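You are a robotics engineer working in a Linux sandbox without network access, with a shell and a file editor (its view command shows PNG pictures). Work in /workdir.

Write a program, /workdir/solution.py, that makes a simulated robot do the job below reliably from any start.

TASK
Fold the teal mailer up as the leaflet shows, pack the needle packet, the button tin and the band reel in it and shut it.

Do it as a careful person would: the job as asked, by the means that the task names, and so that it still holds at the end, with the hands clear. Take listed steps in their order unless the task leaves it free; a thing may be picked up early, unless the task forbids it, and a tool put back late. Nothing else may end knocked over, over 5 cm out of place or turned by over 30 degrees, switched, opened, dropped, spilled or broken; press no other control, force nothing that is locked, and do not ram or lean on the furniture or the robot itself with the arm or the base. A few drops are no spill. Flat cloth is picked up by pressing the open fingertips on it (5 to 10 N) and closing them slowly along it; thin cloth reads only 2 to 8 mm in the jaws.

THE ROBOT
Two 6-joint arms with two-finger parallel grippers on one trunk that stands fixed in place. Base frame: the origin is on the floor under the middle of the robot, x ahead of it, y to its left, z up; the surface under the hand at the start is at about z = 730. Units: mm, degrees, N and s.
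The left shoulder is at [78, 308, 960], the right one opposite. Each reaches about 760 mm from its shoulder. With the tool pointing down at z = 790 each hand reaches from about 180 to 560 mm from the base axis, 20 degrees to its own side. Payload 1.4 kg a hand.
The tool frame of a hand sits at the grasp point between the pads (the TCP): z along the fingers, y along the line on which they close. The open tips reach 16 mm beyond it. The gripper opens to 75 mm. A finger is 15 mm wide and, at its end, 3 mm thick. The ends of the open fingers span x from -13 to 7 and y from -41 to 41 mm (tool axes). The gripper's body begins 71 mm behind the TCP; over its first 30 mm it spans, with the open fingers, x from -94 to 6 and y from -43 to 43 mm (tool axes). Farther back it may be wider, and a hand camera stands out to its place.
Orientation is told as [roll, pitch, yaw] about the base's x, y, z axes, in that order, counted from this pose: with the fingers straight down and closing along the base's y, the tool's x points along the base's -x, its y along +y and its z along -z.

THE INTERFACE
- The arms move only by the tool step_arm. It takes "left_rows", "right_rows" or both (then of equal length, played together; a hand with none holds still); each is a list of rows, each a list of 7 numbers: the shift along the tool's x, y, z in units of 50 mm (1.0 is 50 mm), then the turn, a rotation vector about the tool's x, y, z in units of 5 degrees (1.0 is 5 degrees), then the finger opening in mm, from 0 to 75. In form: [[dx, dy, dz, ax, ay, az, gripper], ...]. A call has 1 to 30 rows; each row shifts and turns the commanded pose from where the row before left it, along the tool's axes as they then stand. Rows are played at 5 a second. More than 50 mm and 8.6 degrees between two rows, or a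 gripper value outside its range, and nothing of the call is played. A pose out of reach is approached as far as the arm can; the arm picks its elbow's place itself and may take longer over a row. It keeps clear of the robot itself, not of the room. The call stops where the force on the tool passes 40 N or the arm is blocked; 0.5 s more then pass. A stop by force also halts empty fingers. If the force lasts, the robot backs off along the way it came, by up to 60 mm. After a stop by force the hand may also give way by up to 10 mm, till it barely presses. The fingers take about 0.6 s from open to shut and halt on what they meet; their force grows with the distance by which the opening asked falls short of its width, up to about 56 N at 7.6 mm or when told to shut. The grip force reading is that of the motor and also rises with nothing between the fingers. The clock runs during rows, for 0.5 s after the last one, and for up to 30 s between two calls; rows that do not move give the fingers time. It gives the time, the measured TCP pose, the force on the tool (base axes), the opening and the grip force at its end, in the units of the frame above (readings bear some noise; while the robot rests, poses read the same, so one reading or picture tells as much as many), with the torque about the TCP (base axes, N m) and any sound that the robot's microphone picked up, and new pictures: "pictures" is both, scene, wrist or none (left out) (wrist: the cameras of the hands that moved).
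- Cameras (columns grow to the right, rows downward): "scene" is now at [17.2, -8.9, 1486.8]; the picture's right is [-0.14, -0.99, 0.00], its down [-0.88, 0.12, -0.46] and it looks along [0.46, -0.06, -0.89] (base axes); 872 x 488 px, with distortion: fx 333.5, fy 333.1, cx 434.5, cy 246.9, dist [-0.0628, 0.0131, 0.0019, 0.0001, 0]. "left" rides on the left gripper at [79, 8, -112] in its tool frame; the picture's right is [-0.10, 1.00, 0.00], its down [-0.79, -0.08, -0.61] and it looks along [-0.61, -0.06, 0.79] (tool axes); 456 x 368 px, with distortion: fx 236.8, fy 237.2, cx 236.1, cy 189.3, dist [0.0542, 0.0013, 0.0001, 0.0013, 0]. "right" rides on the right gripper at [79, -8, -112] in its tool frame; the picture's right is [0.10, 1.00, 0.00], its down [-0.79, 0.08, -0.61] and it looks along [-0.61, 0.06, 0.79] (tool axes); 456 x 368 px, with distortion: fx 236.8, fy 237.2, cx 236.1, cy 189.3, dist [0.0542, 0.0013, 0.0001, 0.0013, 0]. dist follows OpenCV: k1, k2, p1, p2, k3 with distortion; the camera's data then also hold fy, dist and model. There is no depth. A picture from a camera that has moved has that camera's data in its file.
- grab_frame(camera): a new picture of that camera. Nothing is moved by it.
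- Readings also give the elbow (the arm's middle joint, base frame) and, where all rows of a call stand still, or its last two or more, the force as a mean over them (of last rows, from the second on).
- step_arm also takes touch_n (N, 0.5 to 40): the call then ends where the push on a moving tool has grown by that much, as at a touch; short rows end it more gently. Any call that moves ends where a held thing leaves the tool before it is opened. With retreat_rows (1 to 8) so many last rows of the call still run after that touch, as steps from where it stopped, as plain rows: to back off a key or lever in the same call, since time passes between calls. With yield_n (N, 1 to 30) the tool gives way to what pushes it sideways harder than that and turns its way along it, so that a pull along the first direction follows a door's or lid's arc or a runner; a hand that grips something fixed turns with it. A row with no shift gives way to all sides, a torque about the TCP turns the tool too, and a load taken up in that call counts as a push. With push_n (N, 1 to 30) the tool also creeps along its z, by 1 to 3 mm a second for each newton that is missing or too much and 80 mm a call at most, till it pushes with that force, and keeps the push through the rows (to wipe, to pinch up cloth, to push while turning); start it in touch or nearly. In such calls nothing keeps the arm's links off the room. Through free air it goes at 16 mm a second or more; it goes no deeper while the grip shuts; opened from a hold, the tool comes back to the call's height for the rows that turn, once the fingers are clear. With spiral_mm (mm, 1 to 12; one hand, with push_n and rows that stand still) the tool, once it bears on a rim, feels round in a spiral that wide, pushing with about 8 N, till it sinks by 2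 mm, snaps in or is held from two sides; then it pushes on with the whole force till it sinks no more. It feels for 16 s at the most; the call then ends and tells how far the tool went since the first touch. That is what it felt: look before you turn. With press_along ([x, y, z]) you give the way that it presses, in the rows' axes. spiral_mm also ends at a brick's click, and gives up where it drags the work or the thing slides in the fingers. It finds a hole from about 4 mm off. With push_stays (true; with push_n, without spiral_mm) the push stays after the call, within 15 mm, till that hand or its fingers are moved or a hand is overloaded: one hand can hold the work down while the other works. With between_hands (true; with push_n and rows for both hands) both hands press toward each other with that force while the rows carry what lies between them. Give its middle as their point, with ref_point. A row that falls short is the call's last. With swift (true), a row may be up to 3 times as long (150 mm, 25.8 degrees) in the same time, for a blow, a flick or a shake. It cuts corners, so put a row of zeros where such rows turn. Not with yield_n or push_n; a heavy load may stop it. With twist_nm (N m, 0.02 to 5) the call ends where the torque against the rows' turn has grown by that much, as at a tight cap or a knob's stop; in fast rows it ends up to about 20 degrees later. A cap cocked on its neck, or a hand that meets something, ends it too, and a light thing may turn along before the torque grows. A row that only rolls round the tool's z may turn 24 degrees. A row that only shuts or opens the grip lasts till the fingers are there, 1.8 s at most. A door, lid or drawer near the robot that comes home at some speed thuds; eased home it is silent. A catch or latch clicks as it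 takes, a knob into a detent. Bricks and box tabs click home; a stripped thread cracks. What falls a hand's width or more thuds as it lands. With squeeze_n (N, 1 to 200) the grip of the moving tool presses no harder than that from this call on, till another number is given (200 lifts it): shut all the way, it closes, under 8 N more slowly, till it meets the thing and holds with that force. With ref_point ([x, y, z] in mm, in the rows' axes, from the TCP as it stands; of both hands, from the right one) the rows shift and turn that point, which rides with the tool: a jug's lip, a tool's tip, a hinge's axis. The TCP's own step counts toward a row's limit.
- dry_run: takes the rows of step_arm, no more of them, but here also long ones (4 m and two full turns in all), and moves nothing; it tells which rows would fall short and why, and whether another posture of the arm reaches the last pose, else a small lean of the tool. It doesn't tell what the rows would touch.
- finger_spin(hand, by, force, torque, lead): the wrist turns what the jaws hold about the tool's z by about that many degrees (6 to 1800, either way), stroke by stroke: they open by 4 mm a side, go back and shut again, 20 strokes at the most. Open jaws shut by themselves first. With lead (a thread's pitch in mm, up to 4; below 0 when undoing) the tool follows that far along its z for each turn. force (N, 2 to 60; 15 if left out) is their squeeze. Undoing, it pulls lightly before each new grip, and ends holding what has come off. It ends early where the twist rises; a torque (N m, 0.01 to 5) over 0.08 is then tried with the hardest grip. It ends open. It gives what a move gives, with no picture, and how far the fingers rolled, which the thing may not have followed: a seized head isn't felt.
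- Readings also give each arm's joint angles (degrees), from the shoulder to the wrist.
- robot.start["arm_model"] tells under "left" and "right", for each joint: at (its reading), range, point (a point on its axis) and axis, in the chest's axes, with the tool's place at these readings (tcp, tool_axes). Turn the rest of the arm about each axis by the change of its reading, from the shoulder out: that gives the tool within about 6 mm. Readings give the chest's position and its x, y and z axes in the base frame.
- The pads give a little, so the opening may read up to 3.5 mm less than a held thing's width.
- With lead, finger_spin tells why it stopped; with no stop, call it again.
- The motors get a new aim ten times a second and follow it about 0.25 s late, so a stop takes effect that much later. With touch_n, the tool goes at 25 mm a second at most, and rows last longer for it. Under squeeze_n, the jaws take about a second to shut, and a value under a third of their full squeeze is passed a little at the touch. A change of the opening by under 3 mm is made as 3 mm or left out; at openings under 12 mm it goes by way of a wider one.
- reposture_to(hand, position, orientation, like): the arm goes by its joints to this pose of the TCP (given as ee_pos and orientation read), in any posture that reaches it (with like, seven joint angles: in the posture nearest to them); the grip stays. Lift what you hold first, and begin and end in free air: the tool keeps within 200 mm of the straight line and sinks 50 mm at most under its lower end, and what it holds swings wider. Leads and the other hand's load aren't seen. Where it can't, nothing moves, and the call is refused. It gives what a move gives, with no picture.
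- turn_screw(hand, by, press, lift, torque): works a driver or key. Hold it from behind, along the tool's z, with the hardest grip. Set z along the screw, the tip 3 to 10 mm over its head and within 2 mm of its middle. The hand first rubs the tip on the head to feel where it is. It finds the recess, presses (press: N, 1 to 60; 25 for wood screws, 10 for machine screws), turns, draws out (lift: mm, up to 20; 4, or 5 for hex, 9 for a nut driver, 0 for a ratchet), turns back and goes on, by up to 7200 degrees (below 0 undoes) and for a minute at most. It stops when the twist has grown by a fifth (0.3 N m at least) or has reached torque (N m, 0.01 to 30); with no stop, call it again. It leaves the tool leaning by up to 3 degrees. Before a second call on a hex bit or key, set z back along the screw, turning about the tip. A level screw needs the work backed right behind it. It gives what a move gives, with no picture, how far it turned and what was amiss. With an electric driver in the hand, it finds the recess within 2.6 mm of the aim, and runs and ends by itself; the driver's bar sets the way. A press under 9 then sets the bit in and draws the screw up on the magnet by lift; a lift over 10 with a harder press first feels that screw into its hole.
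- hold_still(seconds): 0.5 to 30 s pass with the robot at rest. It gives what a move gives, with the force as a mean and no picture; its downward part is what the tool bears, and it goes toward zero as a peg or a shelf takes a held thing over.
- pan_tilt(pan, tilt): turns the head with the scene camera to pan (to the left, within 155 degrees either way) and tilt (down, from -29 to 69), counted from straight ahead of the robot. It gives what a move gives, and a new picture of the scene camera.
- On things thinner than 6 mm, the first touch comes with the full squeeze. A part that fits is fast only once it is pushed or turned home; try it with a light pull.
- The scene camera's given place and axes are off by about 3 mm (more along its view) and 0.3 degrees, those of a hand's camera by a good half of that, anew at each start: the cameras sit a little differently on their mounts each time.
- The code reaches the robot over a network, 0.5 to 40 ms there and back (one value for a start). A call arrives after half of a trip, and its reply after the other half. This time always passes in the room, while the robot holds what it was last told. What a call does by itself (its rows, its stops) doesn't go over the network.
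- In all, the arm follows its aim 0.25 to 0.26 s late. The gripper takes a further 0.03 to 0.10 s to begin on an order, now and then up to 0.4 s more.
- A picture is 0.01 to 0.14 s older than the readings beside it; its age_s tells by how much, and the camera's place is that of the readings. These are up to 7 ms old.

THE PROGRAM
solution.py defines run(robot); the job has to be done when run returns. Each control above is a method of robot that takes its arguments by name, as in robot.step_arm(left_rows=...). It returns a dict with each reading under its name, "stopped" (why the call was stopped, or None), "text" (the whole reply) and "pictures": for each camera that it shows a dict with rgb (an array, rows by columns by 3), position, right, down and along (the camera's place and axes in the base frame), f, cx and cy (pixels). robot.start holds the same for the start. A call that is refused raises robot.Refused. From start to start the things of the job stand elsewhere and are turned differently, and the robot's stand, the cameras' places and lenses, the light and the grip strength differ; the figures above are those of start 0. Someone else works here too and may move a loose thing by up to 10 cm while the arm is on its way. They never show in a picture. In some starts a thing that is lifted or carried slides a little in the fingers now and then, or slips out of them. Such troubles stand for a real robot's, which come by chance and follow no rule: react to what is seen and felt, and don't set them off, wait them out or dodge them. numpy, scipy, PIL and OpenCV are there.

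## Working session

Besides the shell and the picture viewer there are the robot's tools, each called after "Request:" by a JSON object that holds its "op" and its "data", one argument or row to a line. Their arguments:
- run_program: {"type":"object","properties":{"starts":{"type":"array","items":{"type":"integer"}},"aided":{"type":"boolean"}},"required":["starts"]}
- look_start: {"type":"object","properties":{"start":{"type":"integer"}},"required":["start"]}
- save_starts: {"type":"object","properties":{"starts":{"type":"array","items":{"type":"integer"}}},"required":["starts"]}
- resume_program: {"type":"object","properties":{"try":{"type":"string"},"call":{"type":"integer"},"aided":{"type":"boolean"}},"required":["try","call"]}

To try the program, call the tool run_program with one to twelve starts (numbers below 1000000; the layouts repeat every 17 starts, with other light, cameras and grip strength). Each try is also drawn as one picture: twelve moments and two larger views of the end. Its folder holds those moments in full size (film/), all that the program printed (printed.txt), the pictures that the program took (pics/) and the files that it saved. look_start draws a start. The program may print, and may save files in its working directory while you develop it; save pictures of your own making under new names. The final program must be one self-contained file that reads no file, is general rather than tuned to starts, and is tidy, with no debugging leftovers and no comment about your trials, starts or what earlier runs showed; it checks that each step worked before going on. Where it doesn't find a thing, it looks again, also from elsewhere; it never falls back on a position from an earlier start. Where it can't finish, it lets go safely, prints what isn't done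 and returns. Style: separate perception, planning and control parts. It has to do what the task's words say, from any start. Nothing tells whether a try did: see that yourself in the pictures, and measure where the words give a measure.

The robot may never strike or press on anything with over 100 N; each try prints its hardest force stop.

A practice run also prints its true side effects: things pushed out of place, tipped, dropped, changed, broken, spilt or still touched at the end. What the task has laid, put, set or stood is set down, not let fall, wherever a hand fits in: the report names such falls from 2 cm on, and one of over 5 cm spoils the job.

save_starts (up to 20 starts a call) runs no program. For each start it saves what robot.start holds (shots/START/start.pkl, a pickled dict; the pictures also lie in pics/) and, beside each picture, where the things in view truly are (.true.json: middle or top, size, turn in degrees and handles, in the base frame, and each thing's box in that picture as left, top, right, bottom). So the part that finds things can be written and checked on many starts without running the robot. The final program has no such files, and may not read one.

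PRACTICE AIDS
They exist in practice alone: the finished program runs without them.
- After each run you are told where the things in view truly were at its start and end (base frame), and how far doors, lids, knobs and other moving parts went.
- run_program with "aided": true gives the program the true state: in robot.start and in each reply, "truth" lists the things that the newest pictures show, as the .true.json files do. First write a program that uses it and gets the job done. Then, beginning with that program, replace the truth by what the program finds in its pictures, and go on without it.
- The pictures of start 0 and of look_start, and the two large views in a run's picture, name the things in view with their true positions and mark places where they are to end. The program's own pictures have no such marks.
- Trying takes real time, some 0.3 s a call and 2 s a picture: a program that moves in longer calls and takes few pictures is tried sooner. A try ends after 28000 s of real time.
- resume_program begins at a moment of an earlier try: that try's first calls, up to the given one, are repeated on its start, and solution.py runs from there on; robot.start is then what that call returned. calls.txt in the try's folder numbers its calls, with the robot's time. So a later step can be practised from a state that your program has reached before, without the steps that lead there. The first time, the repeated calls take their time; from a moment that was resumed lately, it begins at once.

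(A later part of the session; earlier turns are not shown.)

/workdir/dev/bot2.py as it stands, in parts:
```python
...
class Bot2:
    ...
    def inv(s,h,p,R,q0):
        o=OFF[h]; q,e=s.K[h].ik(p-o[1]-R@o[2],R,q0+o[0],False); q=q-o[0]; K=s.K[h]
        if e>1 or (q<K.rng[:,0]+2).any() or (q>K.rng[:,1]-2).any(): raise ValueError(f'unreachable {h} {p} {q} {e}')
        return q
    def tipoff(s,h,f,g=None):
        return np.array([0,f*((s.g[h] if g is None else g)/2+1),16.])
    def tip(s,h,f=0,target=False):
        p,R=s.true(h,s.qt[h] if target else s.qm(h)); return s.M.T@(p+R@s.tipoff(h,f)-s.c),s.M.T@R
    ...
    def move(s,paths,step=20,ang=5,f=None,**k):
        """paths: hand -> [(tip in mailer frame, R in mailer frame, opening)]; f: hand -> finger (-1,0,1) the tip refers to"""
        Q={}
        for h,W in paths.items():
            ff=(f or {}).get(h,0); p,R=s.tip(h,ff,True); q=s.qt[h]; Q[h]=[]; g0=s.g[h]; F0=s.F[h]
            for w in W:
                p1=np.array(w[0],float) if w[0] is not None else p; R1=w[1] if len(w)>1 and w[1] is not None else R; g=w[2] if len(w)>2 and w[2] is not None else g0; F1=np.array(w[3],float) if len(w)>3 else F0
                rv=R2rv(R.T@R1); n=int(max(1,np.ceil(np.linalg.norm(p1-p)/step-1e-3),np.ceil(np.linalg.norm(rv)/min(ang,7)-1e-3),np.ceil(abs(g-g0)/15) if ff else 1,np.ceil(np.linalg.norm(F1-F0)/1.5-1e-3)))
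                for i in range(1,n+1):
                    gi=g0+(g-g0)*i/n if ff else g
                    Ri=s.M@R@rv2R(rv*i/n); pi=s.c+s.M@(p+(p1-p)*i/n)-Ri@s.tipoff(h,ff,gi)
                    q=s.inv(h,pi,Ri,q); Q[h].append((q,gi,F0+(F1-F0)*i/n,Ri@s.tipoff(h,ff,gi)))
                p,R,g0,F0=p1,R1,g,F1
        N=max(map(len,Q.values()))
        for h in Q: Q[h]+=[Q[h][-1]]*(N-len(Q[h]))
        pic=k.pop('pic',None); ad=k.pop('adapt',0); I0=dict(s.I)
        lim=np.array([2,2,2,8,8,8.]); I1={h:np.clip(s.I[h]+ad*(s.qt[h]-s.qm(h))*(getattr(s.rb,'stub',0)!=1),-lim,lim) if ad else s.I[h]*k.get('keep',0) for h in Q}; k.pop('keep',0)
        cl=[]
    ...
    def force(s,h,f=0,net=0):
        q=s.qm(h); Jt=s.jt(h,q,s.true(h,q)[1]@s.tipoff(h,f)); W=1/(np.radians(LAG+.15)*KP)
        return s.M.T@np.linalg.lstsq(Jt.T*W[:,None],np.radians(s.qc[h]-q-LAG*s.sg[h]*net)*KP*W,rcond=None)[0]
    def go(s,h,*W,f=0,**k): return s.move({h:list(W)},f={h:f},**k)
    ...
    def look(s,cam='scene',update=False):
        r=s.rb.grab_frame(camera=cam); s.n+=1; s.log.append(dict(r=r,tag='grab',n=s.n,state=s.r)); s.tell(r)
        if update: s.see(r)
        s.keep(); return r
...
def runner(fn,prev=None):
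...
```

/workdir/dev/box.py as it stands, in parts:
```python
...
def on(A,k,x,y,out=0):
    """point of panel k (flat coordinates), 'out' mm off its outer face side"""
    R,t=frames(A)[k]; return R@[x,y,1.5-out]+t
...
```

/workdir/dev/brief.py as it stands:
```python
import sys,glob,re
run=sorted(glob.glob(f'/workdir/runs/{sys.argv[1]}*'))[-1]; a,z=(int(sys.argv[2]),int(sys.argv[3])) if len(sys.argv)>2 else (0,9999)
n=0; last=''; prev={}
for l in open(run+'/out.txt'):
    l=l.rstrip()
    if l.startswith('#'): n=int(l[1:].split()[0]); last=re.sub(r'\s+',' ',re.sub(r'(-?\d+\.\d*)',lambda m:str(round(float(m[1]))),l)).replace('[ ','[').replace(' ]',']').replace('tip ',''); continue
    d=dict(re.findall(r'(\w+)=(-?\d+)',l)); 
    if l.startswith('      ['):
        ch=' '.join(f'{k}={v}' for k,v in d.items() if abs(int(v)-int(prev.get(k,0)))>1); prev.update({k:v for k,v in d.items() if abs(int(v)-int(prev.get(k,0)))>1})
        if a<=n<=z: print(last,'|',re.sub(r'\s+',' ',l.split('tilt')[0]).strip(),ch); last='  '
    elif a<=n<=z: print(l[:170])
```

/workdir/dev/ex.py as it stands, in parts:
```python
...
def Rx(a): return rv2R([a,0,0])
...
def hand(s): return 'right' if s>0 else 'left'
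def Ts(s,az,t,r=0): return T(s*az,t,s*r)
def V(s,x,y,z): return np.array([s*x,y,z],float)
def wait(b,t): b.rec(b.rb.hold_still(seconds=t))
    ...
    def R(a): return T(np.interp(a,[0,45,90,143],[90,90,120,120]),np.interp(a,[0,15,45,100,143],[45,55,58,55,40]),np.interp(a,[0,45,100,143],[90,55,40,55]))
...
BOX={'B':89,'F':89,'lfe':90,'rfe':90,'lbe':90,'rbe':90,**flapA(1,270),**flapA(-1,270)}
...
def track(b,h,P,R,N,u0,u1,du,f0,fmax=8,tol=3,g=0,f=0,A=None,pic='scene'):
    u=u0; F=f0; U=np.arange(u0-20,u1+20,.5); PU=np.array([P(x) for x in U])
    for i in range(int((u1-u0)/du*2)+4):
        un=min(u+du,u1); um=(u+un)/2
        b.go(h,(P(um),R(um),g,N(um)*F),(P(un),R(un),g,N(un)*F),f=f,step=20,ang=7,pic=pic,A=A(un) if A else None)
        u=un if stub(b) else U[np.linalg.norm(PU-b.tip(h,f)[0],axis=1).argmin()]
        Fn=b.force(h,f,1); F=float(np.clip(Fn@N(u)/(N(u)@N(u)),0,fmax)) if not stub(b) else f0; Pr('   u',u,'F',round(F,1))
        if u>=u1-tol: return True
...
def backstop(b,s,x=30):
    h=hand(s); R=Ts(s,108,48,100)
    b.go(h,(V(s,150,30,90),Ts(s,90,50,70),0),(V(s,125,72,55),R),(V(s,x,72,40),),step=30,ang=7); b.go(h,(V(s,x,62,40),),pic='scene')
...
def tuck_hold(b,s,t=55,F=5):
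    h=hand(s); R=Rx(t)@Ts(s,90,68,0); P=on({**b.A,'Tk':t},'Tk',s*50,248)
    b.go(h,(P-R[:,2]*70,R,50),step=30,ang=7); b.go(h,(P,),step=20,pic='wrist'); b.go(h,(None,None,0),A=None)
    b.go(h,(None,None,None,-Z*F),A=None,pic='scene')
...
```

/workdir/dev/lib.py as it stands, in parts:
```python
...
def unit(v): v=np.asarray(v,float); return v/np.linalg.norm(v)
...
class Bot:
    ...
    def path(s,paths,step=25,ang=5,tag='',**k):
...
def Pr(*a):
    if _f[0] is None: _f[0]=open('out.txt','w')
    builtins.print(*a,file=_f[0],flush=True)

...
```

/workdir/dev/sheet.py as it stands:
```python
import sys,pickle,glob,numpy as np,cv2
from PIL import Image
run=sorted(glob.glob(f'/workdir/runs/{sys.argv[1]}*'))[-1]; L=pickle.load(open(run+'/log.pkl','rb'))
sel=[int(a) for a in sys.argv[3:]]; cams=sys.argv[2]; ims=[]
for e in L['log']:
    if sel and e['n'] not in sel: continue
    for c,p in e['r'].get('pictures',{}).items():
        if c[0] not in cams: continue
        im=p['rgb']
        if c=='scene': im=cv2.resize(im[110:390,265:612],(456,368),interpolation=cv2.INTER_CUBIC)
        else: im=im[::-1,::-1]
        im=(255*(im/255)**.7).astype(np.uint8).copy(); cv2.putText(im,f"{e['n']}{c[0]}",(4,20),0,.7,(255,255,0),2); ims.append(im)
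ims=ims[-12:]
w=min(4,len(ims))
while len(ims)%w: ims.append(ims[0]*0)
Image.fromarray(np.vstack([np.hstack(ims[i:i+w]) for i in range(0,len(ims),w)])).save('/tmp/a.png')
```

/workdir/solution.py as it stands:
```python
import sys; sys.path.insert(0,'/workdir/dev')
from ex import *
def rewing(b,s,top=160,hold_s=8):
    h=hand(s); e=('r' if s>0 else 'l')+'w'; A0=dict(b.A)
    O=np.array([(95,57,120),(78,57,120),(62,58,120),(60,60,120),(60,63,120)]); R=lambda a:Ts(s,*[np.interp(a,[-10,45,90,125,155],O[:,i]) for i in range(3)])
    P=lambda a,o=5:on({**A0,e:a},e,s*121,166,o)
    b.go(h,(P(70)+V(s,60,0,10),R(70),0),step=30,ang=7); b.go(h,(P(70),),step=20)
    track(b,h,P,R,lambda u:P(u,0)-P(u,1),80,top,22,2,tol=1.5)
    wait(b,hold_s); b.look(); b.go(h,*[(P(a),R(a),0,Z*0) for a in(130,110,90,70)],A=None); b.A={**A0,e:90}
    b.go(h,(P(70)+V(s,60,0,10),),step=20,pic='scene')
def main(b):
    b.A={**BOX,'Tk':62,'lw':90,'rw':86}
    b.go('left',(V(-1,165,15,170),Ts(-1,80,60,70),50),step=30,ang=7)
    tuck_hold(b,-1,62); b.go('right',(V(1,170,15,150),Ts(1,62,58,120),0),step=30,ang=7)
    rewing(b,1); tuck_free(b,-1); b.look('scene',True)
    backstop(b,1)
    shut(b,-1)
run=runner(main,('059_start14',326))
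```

View /tmp/a.png

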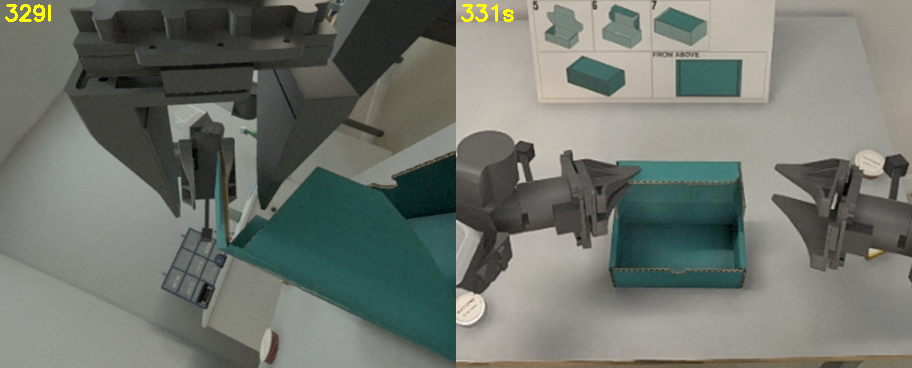

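```bash
cd /workdir; python3 - <<'EOF'
s=open('dev/bot2.py').read()
s=s.replace("""        Q={}
        for h,W in paths.items():""","""        Q={}; joint=k.pop('joint',0)
        for h,W in paths.items():""")
s=s.replace("""                for i in range(1,n+1):
                    gi=""","""                if joint:
                    Ri=s.M@R1; pi=s.c+s.M@p1-Ri@s.tipoff(h,ff,g); w=pi+Ri@[-44,0,-167]; sy=300 if h=='left' else -300
                    q1=s.inv(h,pi,Ri,np.array([np.degrees(np.arctan2(w[1]-sy,w[0]-60))*(-1 if h=='left' else 1),30,70,30,90,0.])); n=int(max(n,np.ceil(np.abs(q1-q).max()/4.5)))
                    Q[h]+=[(q+(q1-q)*i/n,g,F0+(F1-F0)*i/n,Ri@s.tipoff(h,ff,g)) for i in range(1,n+1)]; q=q1; n=0
                for i in range(1,n+1):
                    gi=""")
open('dev/bot2.py','w').write(s)
s=open('solution.py').read()
s=s.replace("""    b.go('left',(V(-1,165,15,170),Ts(-1,80,60,70),50),step=30,ang=7)
    tuck_hold(b,-1,62); b.go('right',(V(1,170,15,150),Ts(1,62,58,120),0),step=30,ang=7)
""","").replace("R(70),0),step=30,ang=7);","R(70),0),step=30,ang=7,joint=1);").replace("('059_start14',326)","('061_start14',331)")
open('solution.py','w').write(s)
EOF
python3 dev/stub.py 061:331 2>&1 | grep -v '^   u' | tail -20
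```

```text
   near before 352 1 {'l:Lid': (6, 0), 'l:Tk': (5, 0)}
   near before 353 1 {'l:Lid': (3, 0), 'l:Tk': (2, 0)}
   near before 354 1 {'l:Lid': (2, 0), 'l:Tk': (1, 0)}
last #354 l tip [ 16.8 -14.4 101.4] err [-3.2 32.9 27.8] F [  6.5   5.7 -13.9] o 0.0
```

Request:
{"op": "resume_program", "data": {
  "try": "061_start14",
  "call": 331,
  "aided": true
}}

```text
start 14: the program ran to its end; ended at 649 s after 22 calls; force stops 0; side effects: parcel back is still touched; picture: runs/062_start14/film.png
truly, at the start (base frame, mm): teal mailer middle [373.0, -12.0, 731.0], turned -94.0 degrees; needle packet middle [395.0, -305.0, 738.0], turned -67.0 degrees; teal mailer inside top [377.0, -13.0, 733.0], turned -94.0 degrees; button tin middle [302.0, 300.0, 738.0], turned -44.0 degrees; band reel middle [483.0, -226.0, 738.0], turned -127.0 degrees; teal mailer left front ear middle [298.0, 108.0, 731.0], turned to -0.0 degrees (shut 90.0, open 0.0); teal mailer left outer wall middle [382.0, 112.0, 731.0], turned to -0.0 degrees (shut 90.0, open 0.0); teal mailer front wall middle [288.0, -6.0, 731.0], turned to 0.0 degrees (shut 90.0, open 0.0); teal mailer left wall top middle [385.0, 147.0, 731.0], turned to 0.0 degrees (shut 90.0, open 0.0); teal mailer left inner wall middle [388.0, 181.0, 731.0], turned to 0.0 degrees (shut 90.0, open 0.0); teal mailer left back ear middle [465.0, 95.0, 731.0], turned to 0.0 degrees (shut 90.0, open 0.0); teal mailer back wall middle [458.0, -19.0, 731.0], turned to -0.0 degrees (shut 90.0, open 0.0); teal mailer right front ear middle [280.0, -119.0, 731.0], turned to -0.0 degrees (shut 90.0, open 0.0); teal mailer right outer wall middle [363.0, -137.0, 731.0], turned to -0.0 degrees (shut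 90.0, open 0.0); teal mailer left lid wing middle [550.0, 79.0, 731.0], turned to 0.0 degrees (shut 90.0, open 0.0); teal mailer lid middle [542.0, -26.0, 731.0], turned to -0.0 degrees (shut 90.0, open 0.0)
truly, at the end (base frame, mm): teal mailer middle [393.0, -3.0, 731.0], turned -91.0 degrees; needle packet middle [403.0, -317.0, 738.0], turned -67.0 degrees; teal mailer inside top [397.0, -3.0, 733.0], turned -91.0 degrees; button tin middle [302.0, 300.0, 738.0], turned -44.0 degrees; band reel middle [544.0, -326.0, 738.0], turned -123.0 degrees; teal mailer back wall middle [447.0, -4.0, 763.0], turned to 91.0 degrees (shut 90.0, open 0.0); teal mailer front wall middle [339.0, -1.0, 763.0], turned to 89.6 degrees (shut 90.0, open 0.0); teal mailer right inner wall middle [391.0, -89.0, 765.0], turned to 98.4 degrees (shut 90.0, open 0.0); teal mailer right wall top middle [391.0, -93.0, 795.0], turned to 80.9 degrees (shut 90.0, open 0.0); teal mailer right outer wall middle [391.0, -96.0, 763.0], turned to 89.6 degrees (shut 90.0, open 0.0); teal mailer lid middle [439.0, -4.0, 847.0], turned to 6.3 degrees (shut 90.0, open 0.0); teal mailer right lid wing middle [414.0, -86.0, 844.0], turned to 88.6 degrees (shut 90.0, open 0.0); teal mailer tuck flap middle [406.0, -3.0, 906.0], turned to 66.9 degrees (shut 90.0, open 0.0); teal mailer left wall top middle [395.0, 88.0, 795.0], turned to 81.8 degrees (shut 90.0, open 0.0); teal mailer left front ear middle [365.0, 88.0, 762.0], turned to 89.5 degrees (shut 90.0, open 0.0); teal mailer left lid wing middle [418.0, 79.0, 844.0], turned to 89.0 degrees (shut 90.0, open 0.0)
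truly, parts that move: teal mailer left front ear turns from 90 (shut) to 0 (open) degrees: -0 at the start, -0 to 89.5 on the way, 89.5 at the end; teal mailer left outer wall turns from 90 (shut) to 0 (open) degrees: -0 at the start, -0 to 89.6 on the way, 89.6 at the end; teal mailer front wall turns from 90 (shut) to 0 (open) degrees: 0 at the start, 0 to 89.6 on the way, 89.6 at the end; teal mailer left wall top turns from 90 (shut) to 0 (open) degrees: 0 at the start, 0 to 81.8 on the way, 81.8 at the end; teal mailer left inner wall turns from 90 (shut) to 0 (open) degrees: 0 at the start, 0 to 97.5 on the way, 97.5 at the end; teal mailer left back ear turns from 90 (shut) to 0 (open) degrees: 0 at the start, 0 to 0 on the way, 0 at the end; teal mailer back wall turns from 90 (shut) to 0 (open) degrees: -0 at the start, -0 to 91.2 on the way, 91 at the end; teal mailer right front ear turns from 90 (shut) to 0 (open) degrees: -0 at the start, -0 to -0 on the way, -0 at the end
```

```bash
cd /workdir; python3 dev/brief.py 062 ; python3 dev/sheet.py 062 sl
```

```text
#335 r [79 17 116] err [0 0 2] F [-6 2 -2] o 0 | [ 1. -1. 2.] 0.0 B=90 F=90 li=98 lw=89 lt=82 rbe=90 ri=98 rw=100 ro=90 rt=81 Tk=62
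   u 101.5 F 4.7
#336 r [63 27 123] err [-2 6 9] F [-4 2 -1] o 0 | [ 1. -1. 2.] 1.0 lo=90 rw=125
   u 131.0 F 3.2
#337 r [53 40 116] err [3 6 2] F [-4 3 0] o 0 | [-0. 1. 3.] 1.0 rw=149
   u 159.0 F 3.3
   | [-0. 1. 3.] 1.0 
#341 r [161 21 124] err [0 0 0] F [0 0 1] o 0 | [-0. 1. 3.] 1.0 rw=89
#343 l [-119 9 196] err [0 0 0] F [-2 -1 1] o 40 | [1.9 3.1 1. ] 1.0 
#346 r [33 61 33] err [3 -1 -7] F [-2 0 -1] o 0 | [0. 0. 1.] 0.0 
#348 l [17 6 170] err [-3 1 -3] F [-1 0 -1] o 0 | [0. 0. 1.] 0.0 Lid=8 Tk=84
#349 l [18 -17 143] err [-2 11 7] F [2 2 -6] o 0 | [0. 0. 1.] 0.0 Lid=23 Tk=103
#350 l [9 -41 89] err [-11 -2 -14] F [0 0 0] o 0 | [-0. 1. 1.] 0.0 lfe=90 Lid=6 Tk=67
#351 l [18 -38 90] err [-2 3 0] F [0 1 0] o 0 | [-0. 1. 1.] 0.0 
#352 l [21 -41 84] err [1 3 2] F [0 1 0] o 0 | [-0. 1. 1.] 0.0 
#353 l [21 -43 77] err [1 4 4] F [0 0 1] o 0 | [-0. 1. 1.] 0.0 
```

View /tmp/a.png

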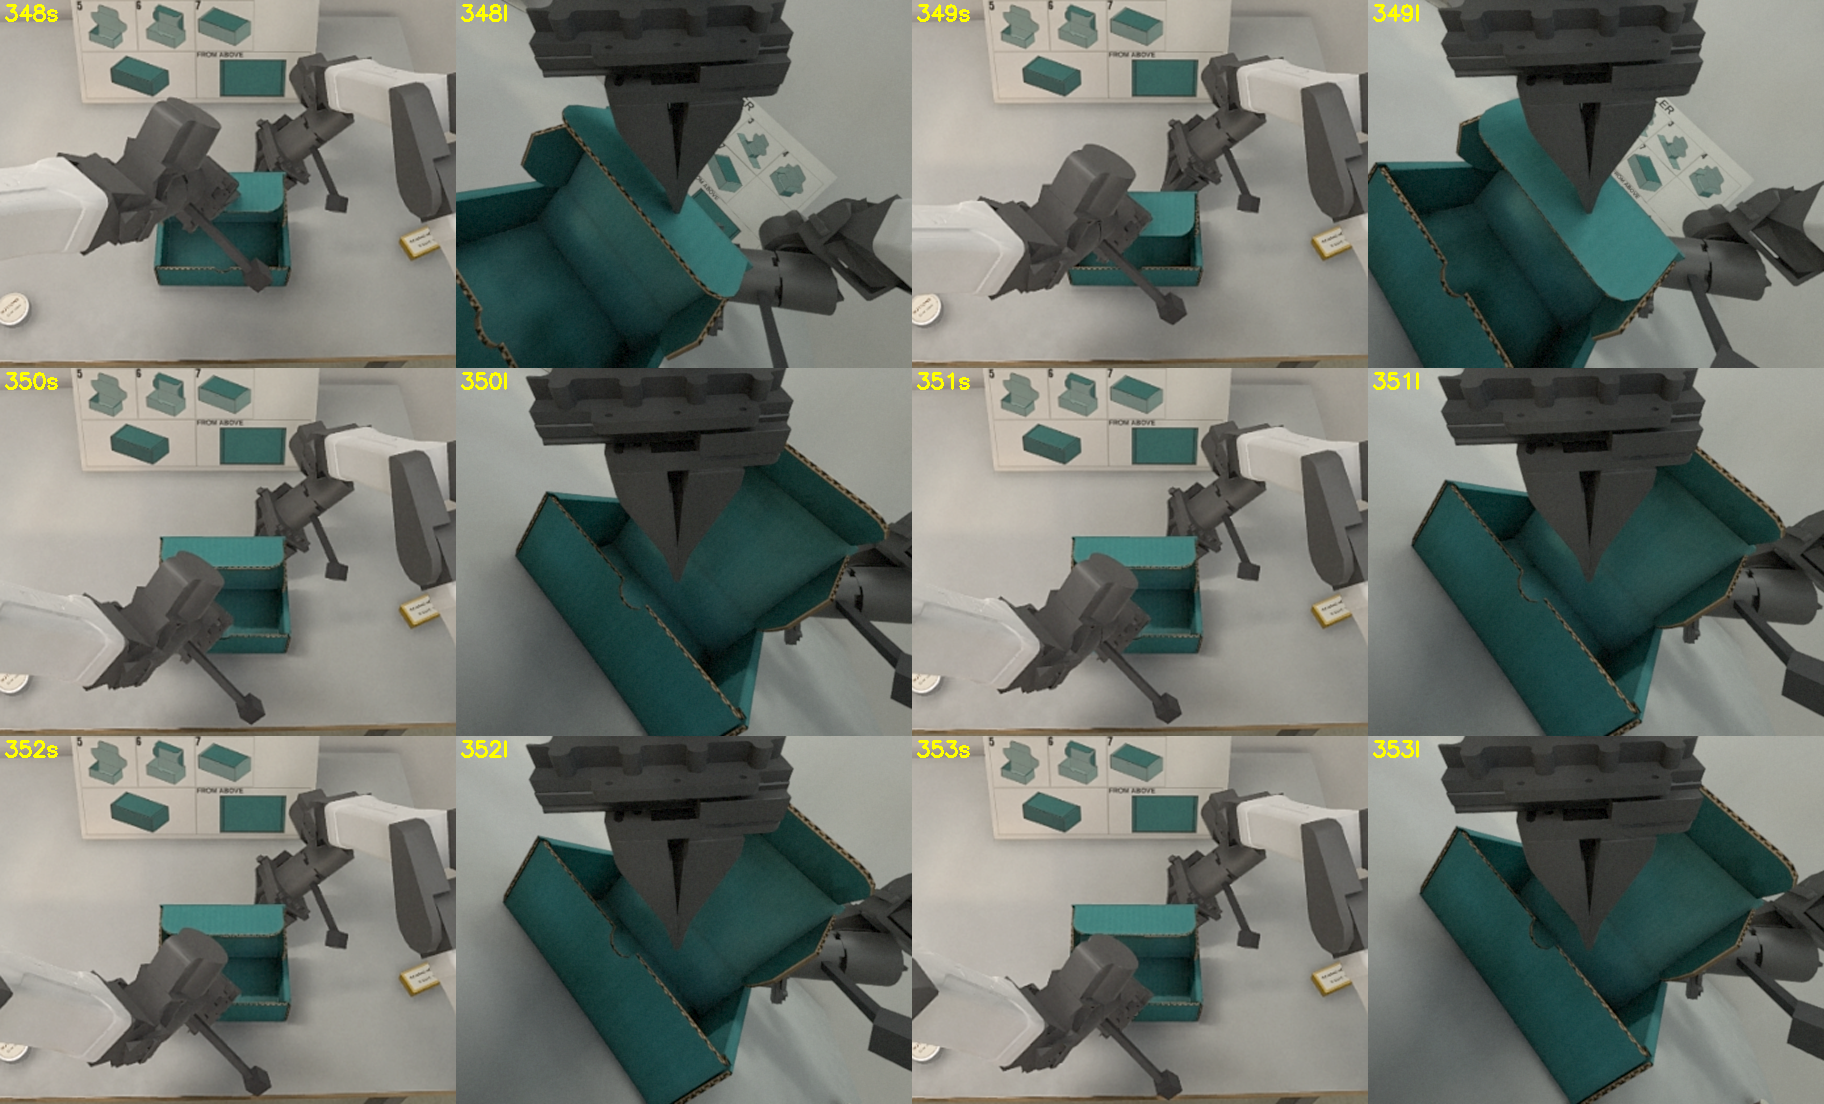

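```bash
cd /workdir; cat >> dev/ex.py <<'EOF'

def SR(s,th,phi=30): return Rx(th)@Ts(s,90,phi,0)
def crease_lid(b,s,top=72,t=66):
    h=hand(s); A0=dict(b.A); R=lambda L:SR(s,np.interp(L,[0,60],[-8,5]),np.interp(L,[0,60],[42,30])); f=-int(np.sign(R(0)[1,1]))
    P=lambda L,o=1.5:on({**A0,'Lid':L,'Tk':t},'Tk',s*5,238,o)
    def N(L): d=unit(P(L+1)-P(L)); return unit(d*.6-Z*np.interp(L,[0,50],[1,.5]))*np.interp(L,[0,30],[1.5,1])
    b.go(h,(P(0,45)+V(s,60,0,0),R(0),75),f=f,step=30,ang=7,joint=1); b.go(h,(P(0,30),),(P(0,3),),f=f,pic='both')
    ok=track(b,h,P,R,N,0,top,12,2.5,fmax=7,g=75,f=f,pic='both')
    wait(b,8); b.go(h,*[(P(L),R(L),75,Z*0) for L in(65,55,45,35)],(P(35)+Z*25,),f=f,A=None,pic='both'); b.A={**A0,'Lid':43}
def straddle(b,s,L,t,r=44,phi=30):
    A={**b.A,'Lid':L,'Tk':t}; p=on(A,'Tk',s*5,221.5+r,1.5); q=on(A,'Lid',s*5,221.5-r,1.5); d=q-p
    return (p+q)/2,SR(s,np.degrees(np.arctan2(d[2],d[1])),phi),min(75,np.linalg.norm(d))
EOF
cat > solution.py <<'EOF'
import sys; sys.path.insert(0,'/workdir/dev')
from ex import *
def main(b):
    b.A={**BOX,'Tk':62,'lw':90,'rw':90}; s=1; h='right'
    b.go('left',(V(-1,230,0,190),),A=None)
    crease_lid(b,1); b.look('scene',True)
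    p,R,g=straddle(b,s,43,62,41)
    b.go(h,(p+Z*35,R,75),(p,),pic='both',A=None)
    for L,t,r in((46,80,43),(49,95,44),(52,110,44)):
        p,R,g=straddle(b,s,L,t,r); b.go(h,(p,R,g,-Z*2),(None,),pic='both',A=None)
run=runner(main,('062_start14',344))
EOF
python3 dev/stub.py 062:343 2>&1 | grep -v '^   u' | tail -20
```

```text
^
  File "/workdir/dev/bot2.py", line 109, in go
    def go(s,h,*W,f=0,**k): return s.move({h:list(W)},f={h:f},**k)
  File "/workdir/dev/bot2.py", line 56, in move
    q=s.inv(h,pi,Ri,q); Q[h].append((q,gi,F0+(F1-F0)*i/n,Ri@s.tipoff(h,ff,gi)))
  File "/workdir/dev/bot2.py", line 27, in inv
    if e>1 or (q<K.rng[:,0]+2).any() or (q>K.rng[:,1]-2).any(): raise ValueError(f'unreachable {h} {p} {q} {e}')
ValueError: unreachable left [393.3 205.7 924.5] [  -9.9    6.7  145.4   -6.7   10.9 -118. ] 0.00019063890774628363

Traceback (most recent call last):
  File "/workdir/dev/stub.py", line 35, in <module>
    print('last',last)
                 ^^^^
NameError: name 'last' is not defined. Did you mean: 'list'?
```

```bash
cd /workdir; sed -i "s/b.go('left',(V(-1,230,0,190),),A=None)/b.go('left',(V(-1,230,0,170),Ts(-1,70,45,60)),A=None,joint=1)/" solution.py; python3 dev/stub.py 062:343 2>&1 | grep -v '^   u' | tail -20
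```

```text
last #360 r tip [ 11.4 -26.9  85.3] err [  6.4 -10.5 -11.1] F [ 0.7 -0.1  1.7] o 52.93218253175906
```

Request:
{"op": "resume_program", "data": {
  "try": "062_start14",
  "call": 344,
  "aided": true
}}

```text
start 14: the program ran to its end; ended at 667 s after 15 calls; force stops 0; side effects: parcel lid is still touched; parcel flap is still touched; picture: runs/063_start14/film.png
truly, at the start (base frame, mm): teal mailer middle [373.0, -12.0, 731.0], turned -94.0 degrees; needle packet middle [395.0, -305.0, 738.0], turned -67.0 degrees; teal mailer inside top [377.0, -13.0, 733.0], turned -94.0 degrees; button tin middle [302.0, 300.0, 738.0], turned -44.0 degrees; band reel middle [483.0, -226.0, 738.0], turned -127.0 degrees; teal mailer left front ear middle [298.0, 108.0, 731.0], turned to -0.0 degrees (shut 90.0, open 0.0); teal mailer left outer wall middle [382.0, 112.0, 731.0], turned to -0.0 degrees (shut 90.0, open 0.0); teal mailer front wall middle [288.0, -6.0, 731.0], turned to 0.0 degrees (shut 90.0, open 0.0); teal mailer left wall top middle [385.0, 147.0, 731.0], turned to 0.0 degrees (shut 90.0, open 0.0); teal mailer left inner wall middle [388.0, 181.0, 731.0], turned to 0.0 degrees (shut 90.0, open 0.0); teal mailer left back ear middle [465.0, 95.0, 731.0], turned to 0.0 degrees (shut 90.0, open 0.0); teal mailer back wall middle [458.0, -19.0, 731.0], turned to -0.0 degrees (shut 90.0, open 0.0); teal mailer right front ear middle [280.0, -119.0, 731.0], turned to -0.0 degrees (shut 90.0, open 0.0); teal mailer right outer wall middle [363.0, -137.0, 731.0], turned to -0.0 degrees (shut 90.0, open 0.0); teal mailer left lid wing middle [550.0, 79.0, 731.0], turned to 0.0 degrees (shut 90.0, open 0.0);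 teal mailer lid middle [542.0, -26.0, 731.0], turned to -0.0 degrees (shut 90.0, open 0.0)
truly, at the end (base frame, mm): teal mailer middle [427.0, -2.0, 731.0], turned -90.0 degrees; needle packet middle [403.0, -317.0, 738.0], turned -67.0 degrees; button tin middle [302.0, 300.0, 738.0], turned -44.0 degrees; band reel middle [544.0, -326.0, 738.0], turned -123.0 degrees; teal mailer tuck flap middle [372.0, -2.0, 816.0], turned to 86.8 degrees (shut 90.0, open 0.0); teal mailer lid middle [433.0, -2.0, 818.0], turned to 62.4 degrees (shut 90.0, open 0.0); teal mailer front wall middle [373.0, -2.0, 763.0], turned to 89.7 degrees (shut 90.0, open 0.0); teal mailer right lid wing middle [422.0, -85.0, 797.0], turned to 88.6 degrees (shut 90.0, open 0.0); teal mailer right wall top middle [427.0, -92.0, 795.0], turned to 80.9 degrees (shut 90.0, open 0.0); teal mailer right front ear middle [397.0, -92.0, 762.0], turned to 89.5 degrees (shut 90.0, open 0.0); teal mailer right inner wall middle [427.0, -89.0, 765.0], turned to 98.4 degrees (shut 90.0, open 0.0); teal mailer left lid wing middle [422.0, 80.0, 797.0], turned to 89.0 degrees (shut 90.0, open 0.0); teal mailer right outer wall middle [427.0, -96.0, 763.0], turned to 89.6 degrees (shut 90.0, open 0.0); teal mailer back wall middle [480.0, -2.0, 763.0], turned to 91.2 degrees (shut 90.0, open 0.0); teal mailer left wall top middle [427.0, 88.0, 795.0], turned to 81.8 degrees (shut 90.0, open 0.0); teal mailer left inner wall middle [427.0, 84.0, 765.0], turned to 97.5 degrees (shut 90.0, open 0.0)
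truly, parts that move: teal mailer left front ear turns from 90 (shut) to 0 (open) degrees: -0 at the start, -0 to 89.5 on the way, 89.5 at the end; teal mailer left outer wall turns from 90 (shut) to 0 (open) degrees: -0 at the start, -0 to 89.6 on the way, 89.6 at the end; teal mailer front wall turns from 90 (shut) to 0 (open) degrees: 0 at the start, 0 to 89.7 on the way, 89.7 at the end; teal mailer left wall top turns from 90 (shut) to 0 (open) degrees: 0 at the start, 0 to 81.8 on the way, 81.8 at the end; teal mailer left inner wall turns from 90 (shut) to 0 (open) degrees: 0 at the start, 0 to 97.5 on the way, 97.5 at the end; teal mailer left back ear turns from 90 (shut) to 0 (open) degrees: 0 at the start, 0 to 0 on the way, 0 at the end; teal mailer back wall turns from 90 (shut) to 0 (open) degrees: -0 at the start, -0 to 91.2 on the way, 91.2 at the end; teal mailer right front ear turns from 90 (shut) to 0 (open) degrees: -0 at the start, -0 to 89.5 on the way, 89.5 at the end
```

```bash
cd /workdir; python3 dev/brief.py 063 ; python3 dev/sheet.py 063 r
```

```text
#347 r [6 45 179] err [1 2 1] F [-1 0 -2] o 75 | [0. 0. 1.] 0.0 B=90 li=98 lw=89 lo=90 lt=82 ri=98 rw=89 ro=90 rt=81 Tk=66
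#348 r [7 15 171] err [2 -4 -1] F [-1 -1 -4] o 75 | [ 0.1 -3. 1. ] -1.0 F=90 Lid=13 Tk=69
   u 14.0 F 2.5
#349 r [7 -7 162] err [2 -2 2] F [-1 -1 -4] o 75 | [ 0.1 -5. 1. ] -1.0 Lid=24
   u 26.5 F 3.5
#350 r [6 -32 142] err [2 -8 -3] F [0 0 -4] o 75 | [ 0.1 -5. 1. ] -1.0 Lid=42
   u 42.0 F 3.8
#351 r [10 -54 114] err [5 -11 -6] F [0 0 -4] o 75 | [ 1. -1. 1.] -1.0 Lid=54 Tk=72
   u 59.0 F 2.8
#352 r [9 -55 89] err [4 0 0] F [-2 0 -6] o 75 | [0.8 9. 1. ] 1.0 Tk=87
   u 71.0 F 3.9
#354 r [7 -20 172] err [2 0 -3] F [0 0 1] o 75 | [-1.4 25. 1. ] 1.0 Lid=31 Tk=66
   | [-1.4 25. 1. ] 1.0 
#356 r [6 -19 128] err [1 2 5] F [-1 0 -2] o 75 | [-0. -1. 1.] 0.0 Lid=36 Tk=68
#357 r [8 -25 110] err [3 -4 -2] F [0 1 -3] o 68 | [-0. -1. 1.] 0.0 Lid=48 Tk=78
#358 r [9 -24 101] err [4 -5 -2] F [-1 1 -3] o 62 | [0. 3. 1.] 0.0 Lid=54 Tk=85
#359 r [9 -23 92] err [4 -7 -5] F [0 1 -2] o 52 | [ 0. 10. 1.] 0.0 Lid=62 rfe=90 Tk=87
```

View /tmp/a.png

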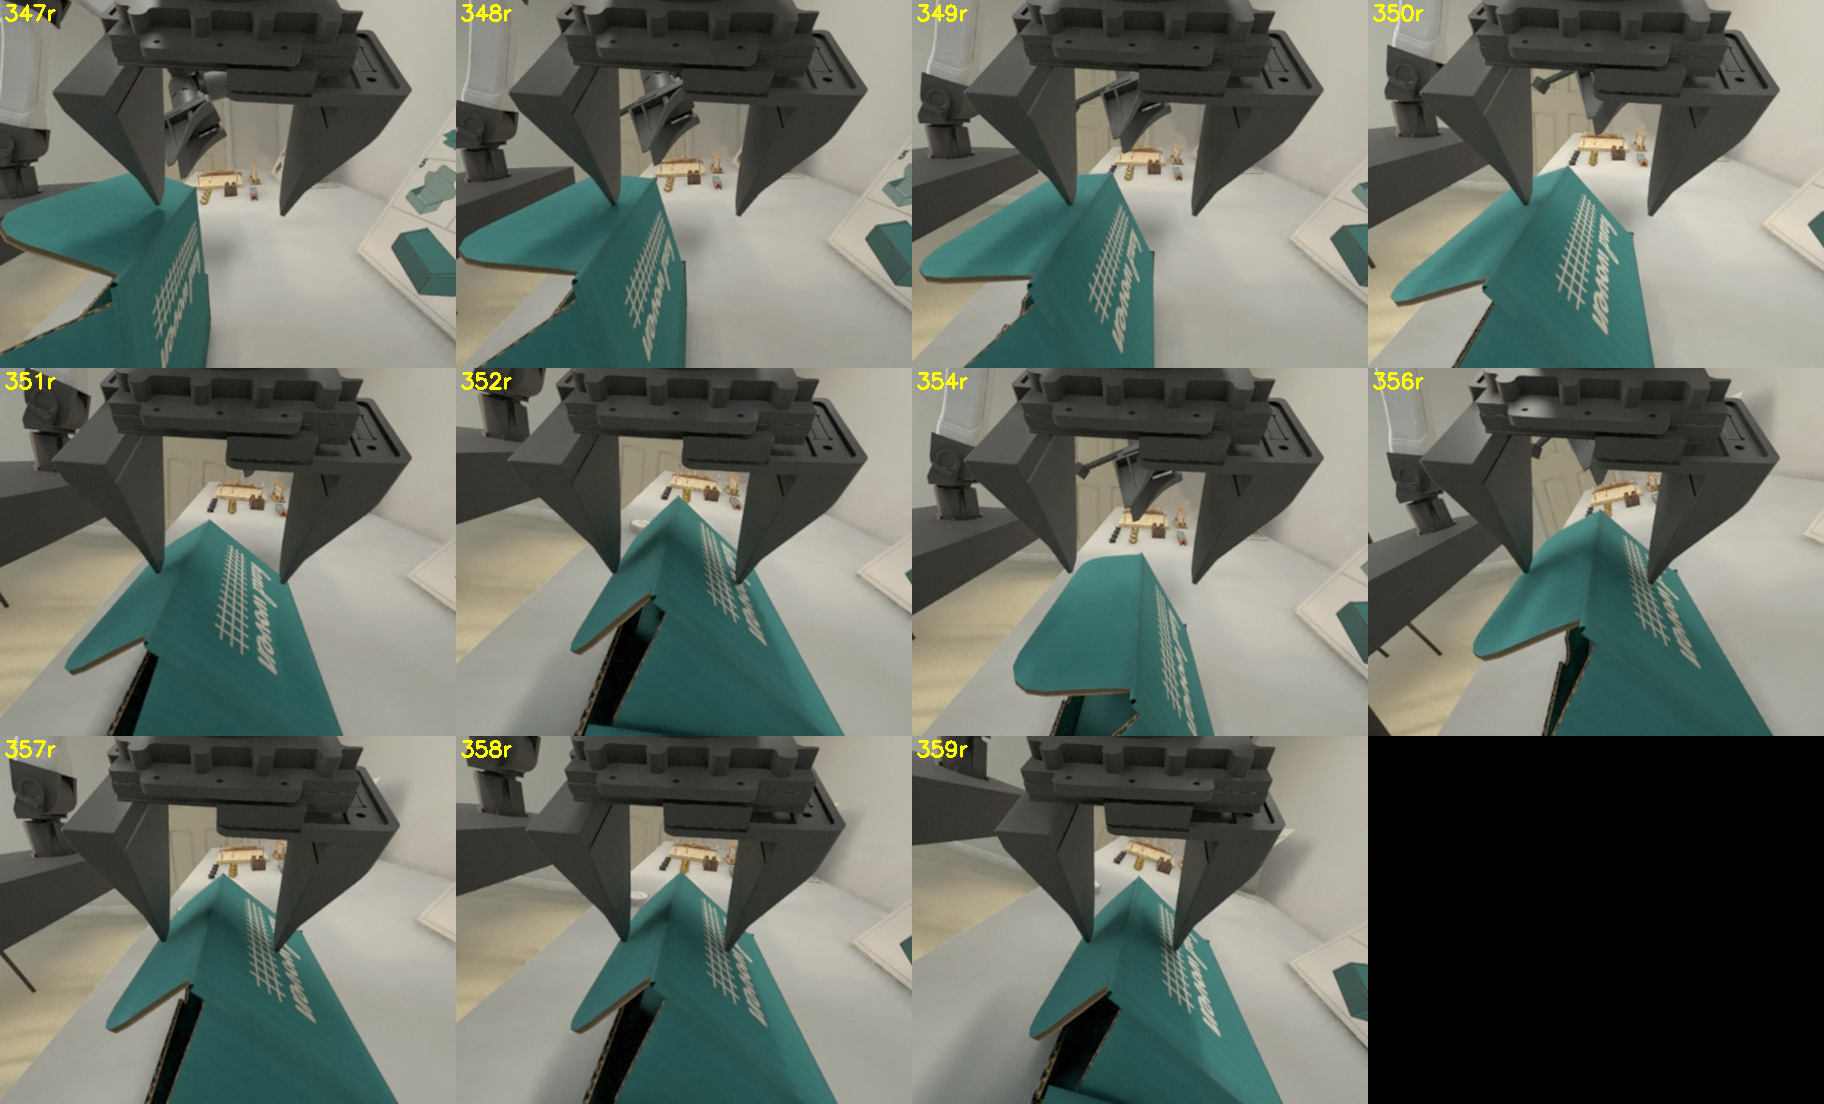

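```bash
cd /workdir; cat >> dev/ex.py <<'EOF'
def shut2(b,s,x=-15):
    h,o=hand(s),hand(-s); A0=dict(b.A); f=-int(np.sign(SR(s,0)[1,1])); sh=np.zeros(3)
    def pose(L,t,r,g=None,th=None):
        A={**A0,'Lid':L,'Tk':t}; p=on(A,'Tk',s*x,221.5+r,1.5); d=on(A,'Lid',s*x,221.5-r,1.5)-p
        return p+sh,SR(s,np.degrees(np.arctan2(d[2],d[1])) if th is None else th,np.interp(L,[0,50],[42,30])),g or min(75,np.linalg.norm(d))
    b.go(h,(pose(0,66,16,75,-8)[0]+V(s,40,0,45),SR(s,-8,42),75),f=f,step=30,ang=7,joint=1); b.go(h,(pose(0,66,16)[0]+Z*25,),(pose(0,66,16)[0]+Z*3,),f=f)
    b.go(h,(*pose(10,68,16,75,-8),[0,-1,-3]),(*pose(22,68,18,75,-10),[0,-.7,-3]),(*pose(34,70,24,75,-14),[0,0,-3]),f=f,pic='both',A=None)
    backstop(b,-s,25); b.go(o,(V(-s,25,59,48),),A=None); y0=b.tip(o)[0][1]
    for L,t,r in((42,72,38),(46,85,42),(48,100,43),(50,115,43),(50,115,43),(57,115,42),(64,113,41)):
        Fy=np.interp(t,[70,115],[.3,3.3])
        b.move({h:[(*pose(L,t,r),[0,Fy,-2.8]),(None,)],o:[(None,None,None,-Y*Fy*.6)]},f={h:f},pic='both',A=None,adapt=.6); Pr(b.tip(h,f)[0],b.tip(h,f)[0]-b.tip(h,f,1)[0],b.force(h,f))
EOF
cat > solution.py <<'EOF'
import sys; sys.path.insert(0,'/workdir/dev')
from ex import *
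def main(b):
    b.A={**BOX,'Tk':62,'lw':90,'rw':90}
    shut2(b,-1)
run=runner(main,('062_start14',344))
EOF
python3 dev/stub.py 062:343 2>&1 | grep -v '^   u' | tail -20
```

```text
   near before 348 18 {'l:Lid': (-3, 0), 'l:Tk': (0, 0)}
   near before 349 1 {'l:Lid': (-3, 0), 'l:Tk': (0, 0)}
[ 11.6 -44.1 121.3] [-3.4  5.  -8.6] [ 0.7 -0.1 -1.3]
[ 11.2 -43.2 105.8] [-3.8  8.8 -6.7] [ 0.7  0.1 -1.4]
[ 10.7 -32.3  96.7] [-4.3 13.7 -3.8] [ 0.6  0.3 -1.3]
[  9.8 -19.4  92.2] [-5.2 17.7  0.1] [ 0.5  0.5 -0.9]
[  9.8 -19.4  92.2] [-5.2 17.7  0.1] [ 0.5  0.5 -0.9]
[  8.6 -24.9  82.2] [-6.4 14.7  0.5] [ 0.3  0.4 -0.3]
[  6.1 -32.3  66.3] [-8.9 10.1 -4.8] [-0.1 -0.1  0.8]
last #357 r tip [22.6 44.2 45.5] err [ -2.4 -14.8  -2.5] F [0.8 0.3 0.7] o 0.0
```

Request:
{"op": "resume_program", "data": {
  "try": "062_start14",
  "call": 344,
  "aided": true
}}

```text
start 14: the program ran to its end; ended at 654 s after 13 calls; force stops 0; side effects: parcel lid is still touched; parcel flap is still touched; picture: runs/064_start14/film.png
truly, at the start (base frame, mm): teal mailer middle [373.0, -12.0, 731.0], turned -94.0 degrees; needle packet middle [395.0, -305.0, 738.0], turned -67.0 degrees; teal mailer inside top [377.0, -13.0, 733.0], turned -94.0 degrees; button tin middle [302.0, 300.0, 738.0], turned -44.0 degrees; band reel middle [483.0, -226.0, 738.0], turned -127.0 degrees; teal mailer left front ear middle [298.0, 108.0, 731.0], turned to -0.0 degrees (shut 90.0, open 0.0); teal mailer left outer wall middle [382.0, 112.0, 731.0], turned to -0.0 degrees (shut 90.0, open 0.0); teal mailer front wall middle [288.0, -6.0, 731.0], turned to 0.0 degrees (shut 90.0, open 0.0); teal mailer left wall top middle [385.0, 147.0, 731.0], turned to 0.0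 degrees (shut 90.0, open 0.0); teal mailer left inner wall middle [388.0, 181.0, 731.0], turned to 0.0 degrees (shut 90.0, open 0.0); teal mailer left back ear middle [465.0, 95.0, 731.0], turned to 0.0 degrees (shut 90.0, open 0.0); teal mailer back wall middle [458.0, -19.0, 731.0], turned to -0.0 degrees (shut 90.0, open 0.0); teal mailer right front ear middle [280.0, -119.0, 731.0], turned to -0.0 degrees (shut 90.0, open 0.0); teal mailer right outer wall middle [363.0, -137.0, 731.0], turned to -0.0 degrees (shut 90.0, open 0.0); teal mailer left lid wing middle [550.0, 79.0, 731.0], turned to 0.0 degrees (shut 90.0, open 0.0); teal mailer lid middle [542.0, -26.0, 731.0], turned to -0.0 degrees (shut 90.0, open 0.0)
truly, at the end (base frame, mm): teal mailer middle [389.0, -4.0, 731.0], turned -91.0 degrees; needle packet middle [403.0, -317.0, 738.0], turned -67.0 degrees; button tin middle [302.0, 300.0, 738.0], turned -44.0 degrees; band reel middle [544.0, -326.0, 738.0], turned -123.0 degrees; teal mailer tuck flap middle [358.0, -3.0, 829.0], turned to 127.7 degrees (shut 90.0, open 0.0); teal mailer lid middle [399.0, -4.0, 826.0], turned to 52.3 degrees (shut 90.0, open 0.0); teal mailer back wall middle [442.0, -5.0, 763.0], turned to 91.2 degrees (shut 90.0, open 0.0); teal mailer front wall middle [335.0, -3.0, 763.0], turned to 89.7 degrees (shut 90.0, open 0.0); teal mailer right lid wing middle [383.0, -87.0, 807.0], turned to 88.6 degrees (shut 90.0, open 0.0); teal mailer right wall top middle [387.0, -94.0, 795.0], turned to 80.9 degrees (shut 90.0, open 0.0); teal mailer right inner wall middle [387.0, -91.0, 765.0], turned to 98.4 degrees (shut 90.0, open 0.0); teal mailer right outer wall middle [387.0, -98.0, 763.0], turned to 89.6 degrees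 (shut 90.0, open 0.0); teal mailer left lid wing middle [387.0, 78.0, 807.0], turned to 89.0 degrees (shut 90.0, open 0.0); teal mailer left wall top middle [391.0, 86.0, 795.0], turned to 81.8 degrees (shut 90.0, open 0.0); teal mailer right front ear middle [356.0, -93.0, 762.0], turned to 89.5 degrees (shut 90.0, open 0.0); mailer leaflet middle [788.0, 38.0, 863.0], turned -91.0 degrees
truly, parts that move: teal mailer left front ear turns from 90 (shut) to 0 (open) degrees: -0 at the start, -0 to -0 on the way, -0 at the end; teal mailer left outer wall turns from 90 (shut) to 0 (open) degrees: -0 at the start, -0 to 89.6 on the way, 89.6 at the end; teal mailer front wall turns from 90 (shut) to 0 (open) degrees: 0 at the start, 0 to 89.7 on the way, 89.7 at the end; teal mailer left wall top turns from 90 (shut) to 0 (open) degrees: 0 at the start, 0 to 81.8 on the way, 81.8 at the end; teal mailer left inner wall turns from 90 (shut) to 0 (open) degrees: 0 at the start, 0 to 97.5 on the way, 97.5 at the end; teal mailer left back ear turns from 90 (shut) to 0 (open) degrees: 0 at the start, 0 to 89.5 on the way, 89.5 at the end; teal mailer back wall turns from 90 (shut) to 0 (open) degrees: -0 at the start, -0 to 91.2 on the way, 91.2 at the end; teal mailer right front ear turns from 90 (shut) to 0 (open) degrees: -0 at the start, -0 to 89.5 on the way, 89.5 at the end
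```

```bash
cd /workdir; python3 dev/brief.py 064 ; python3 dev/sheet.py 064 sl 351 352 354 355 356 357
```

```text
#347 l [15 -27 146] err [0 -2 -2] F [0 0 -3] o 75 | [-0. 1. 1.] -1.0 B=91 F=90 li=98 lw=89 lt=82 Lid=23 ri=98 rw=89 ro=90 rt=81 Tk=92
#349 r [29 60 34] err [4 -2 -6] F [-1 0 0] o 0 | [0. 0. 1.] -1.0 lbe=90
#351 r [26 58 49] err [1 -1 1] F [-2 0 0] o 0 | [ 1. -2. 1.] -1.0 lo=90 Lid=29 Tk=101
[ 15.  -36.8 129. ] [-0.  12.2 -0.8] [ 0.9 -1.1 -4.1]
#352 r [26 58 50] err [0 -1 2] F [-2 0 0] o 0 | [ 1. -2. 1.] -1.0 Lid=38
[ 15.3 -46.8 113.1] [0.3 5.1 0.5] [ 0.5 -0.1 -3.2]
#353 r [25 55 51] err [0 -4 3] F [-2 0 -1] o 0 | [ 1.1 -4. 1. ] -1.0 Lid=43 Tk=111
[ 15.  -45.7 101.7] [0.  0.3 1.2] [ 0.5  1.3 -3.8]
#354 r [24 56 49] err [-1 -3 1] F [-2 0 -1] o 0 | [ 1.1 -4. 1. ] 0.0 rfe=90 Tk=125
[ 14.4 -34.3  94. ] [-0.6  2.8  1.8] [ 0.5  2.2 -3.7]
#355 r [24 56 48] err [-1 -2 0] F [-2 0 -1] o 0 | [ 1.1 -4. 1. ] 0.0 
[ 14.9 -34.7  93.7] [-0.1  2.3  1.6] [ 0.3  1.8 -3.2]
#356 r [24 57 47] err [-1 -2 -1] F [-1 0 0] o 0 | [ 1.1 -3. 1. ] 0.0 Lid=47 Tk=128
[ 15.8 -35.   85. ] [0.8 4.5 3.3] [-0.   1.3 -2.7]
#357 r [24 58 49] err [-1 -1 1] F [-1 0 0] o 0 | [ 1.1 -3. 1. ] 0.0 Lid=52
[ 15.7 -37.7  75.6] [0.7 4.7 4.5] [ 0.6  1.3 -4.2]
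```

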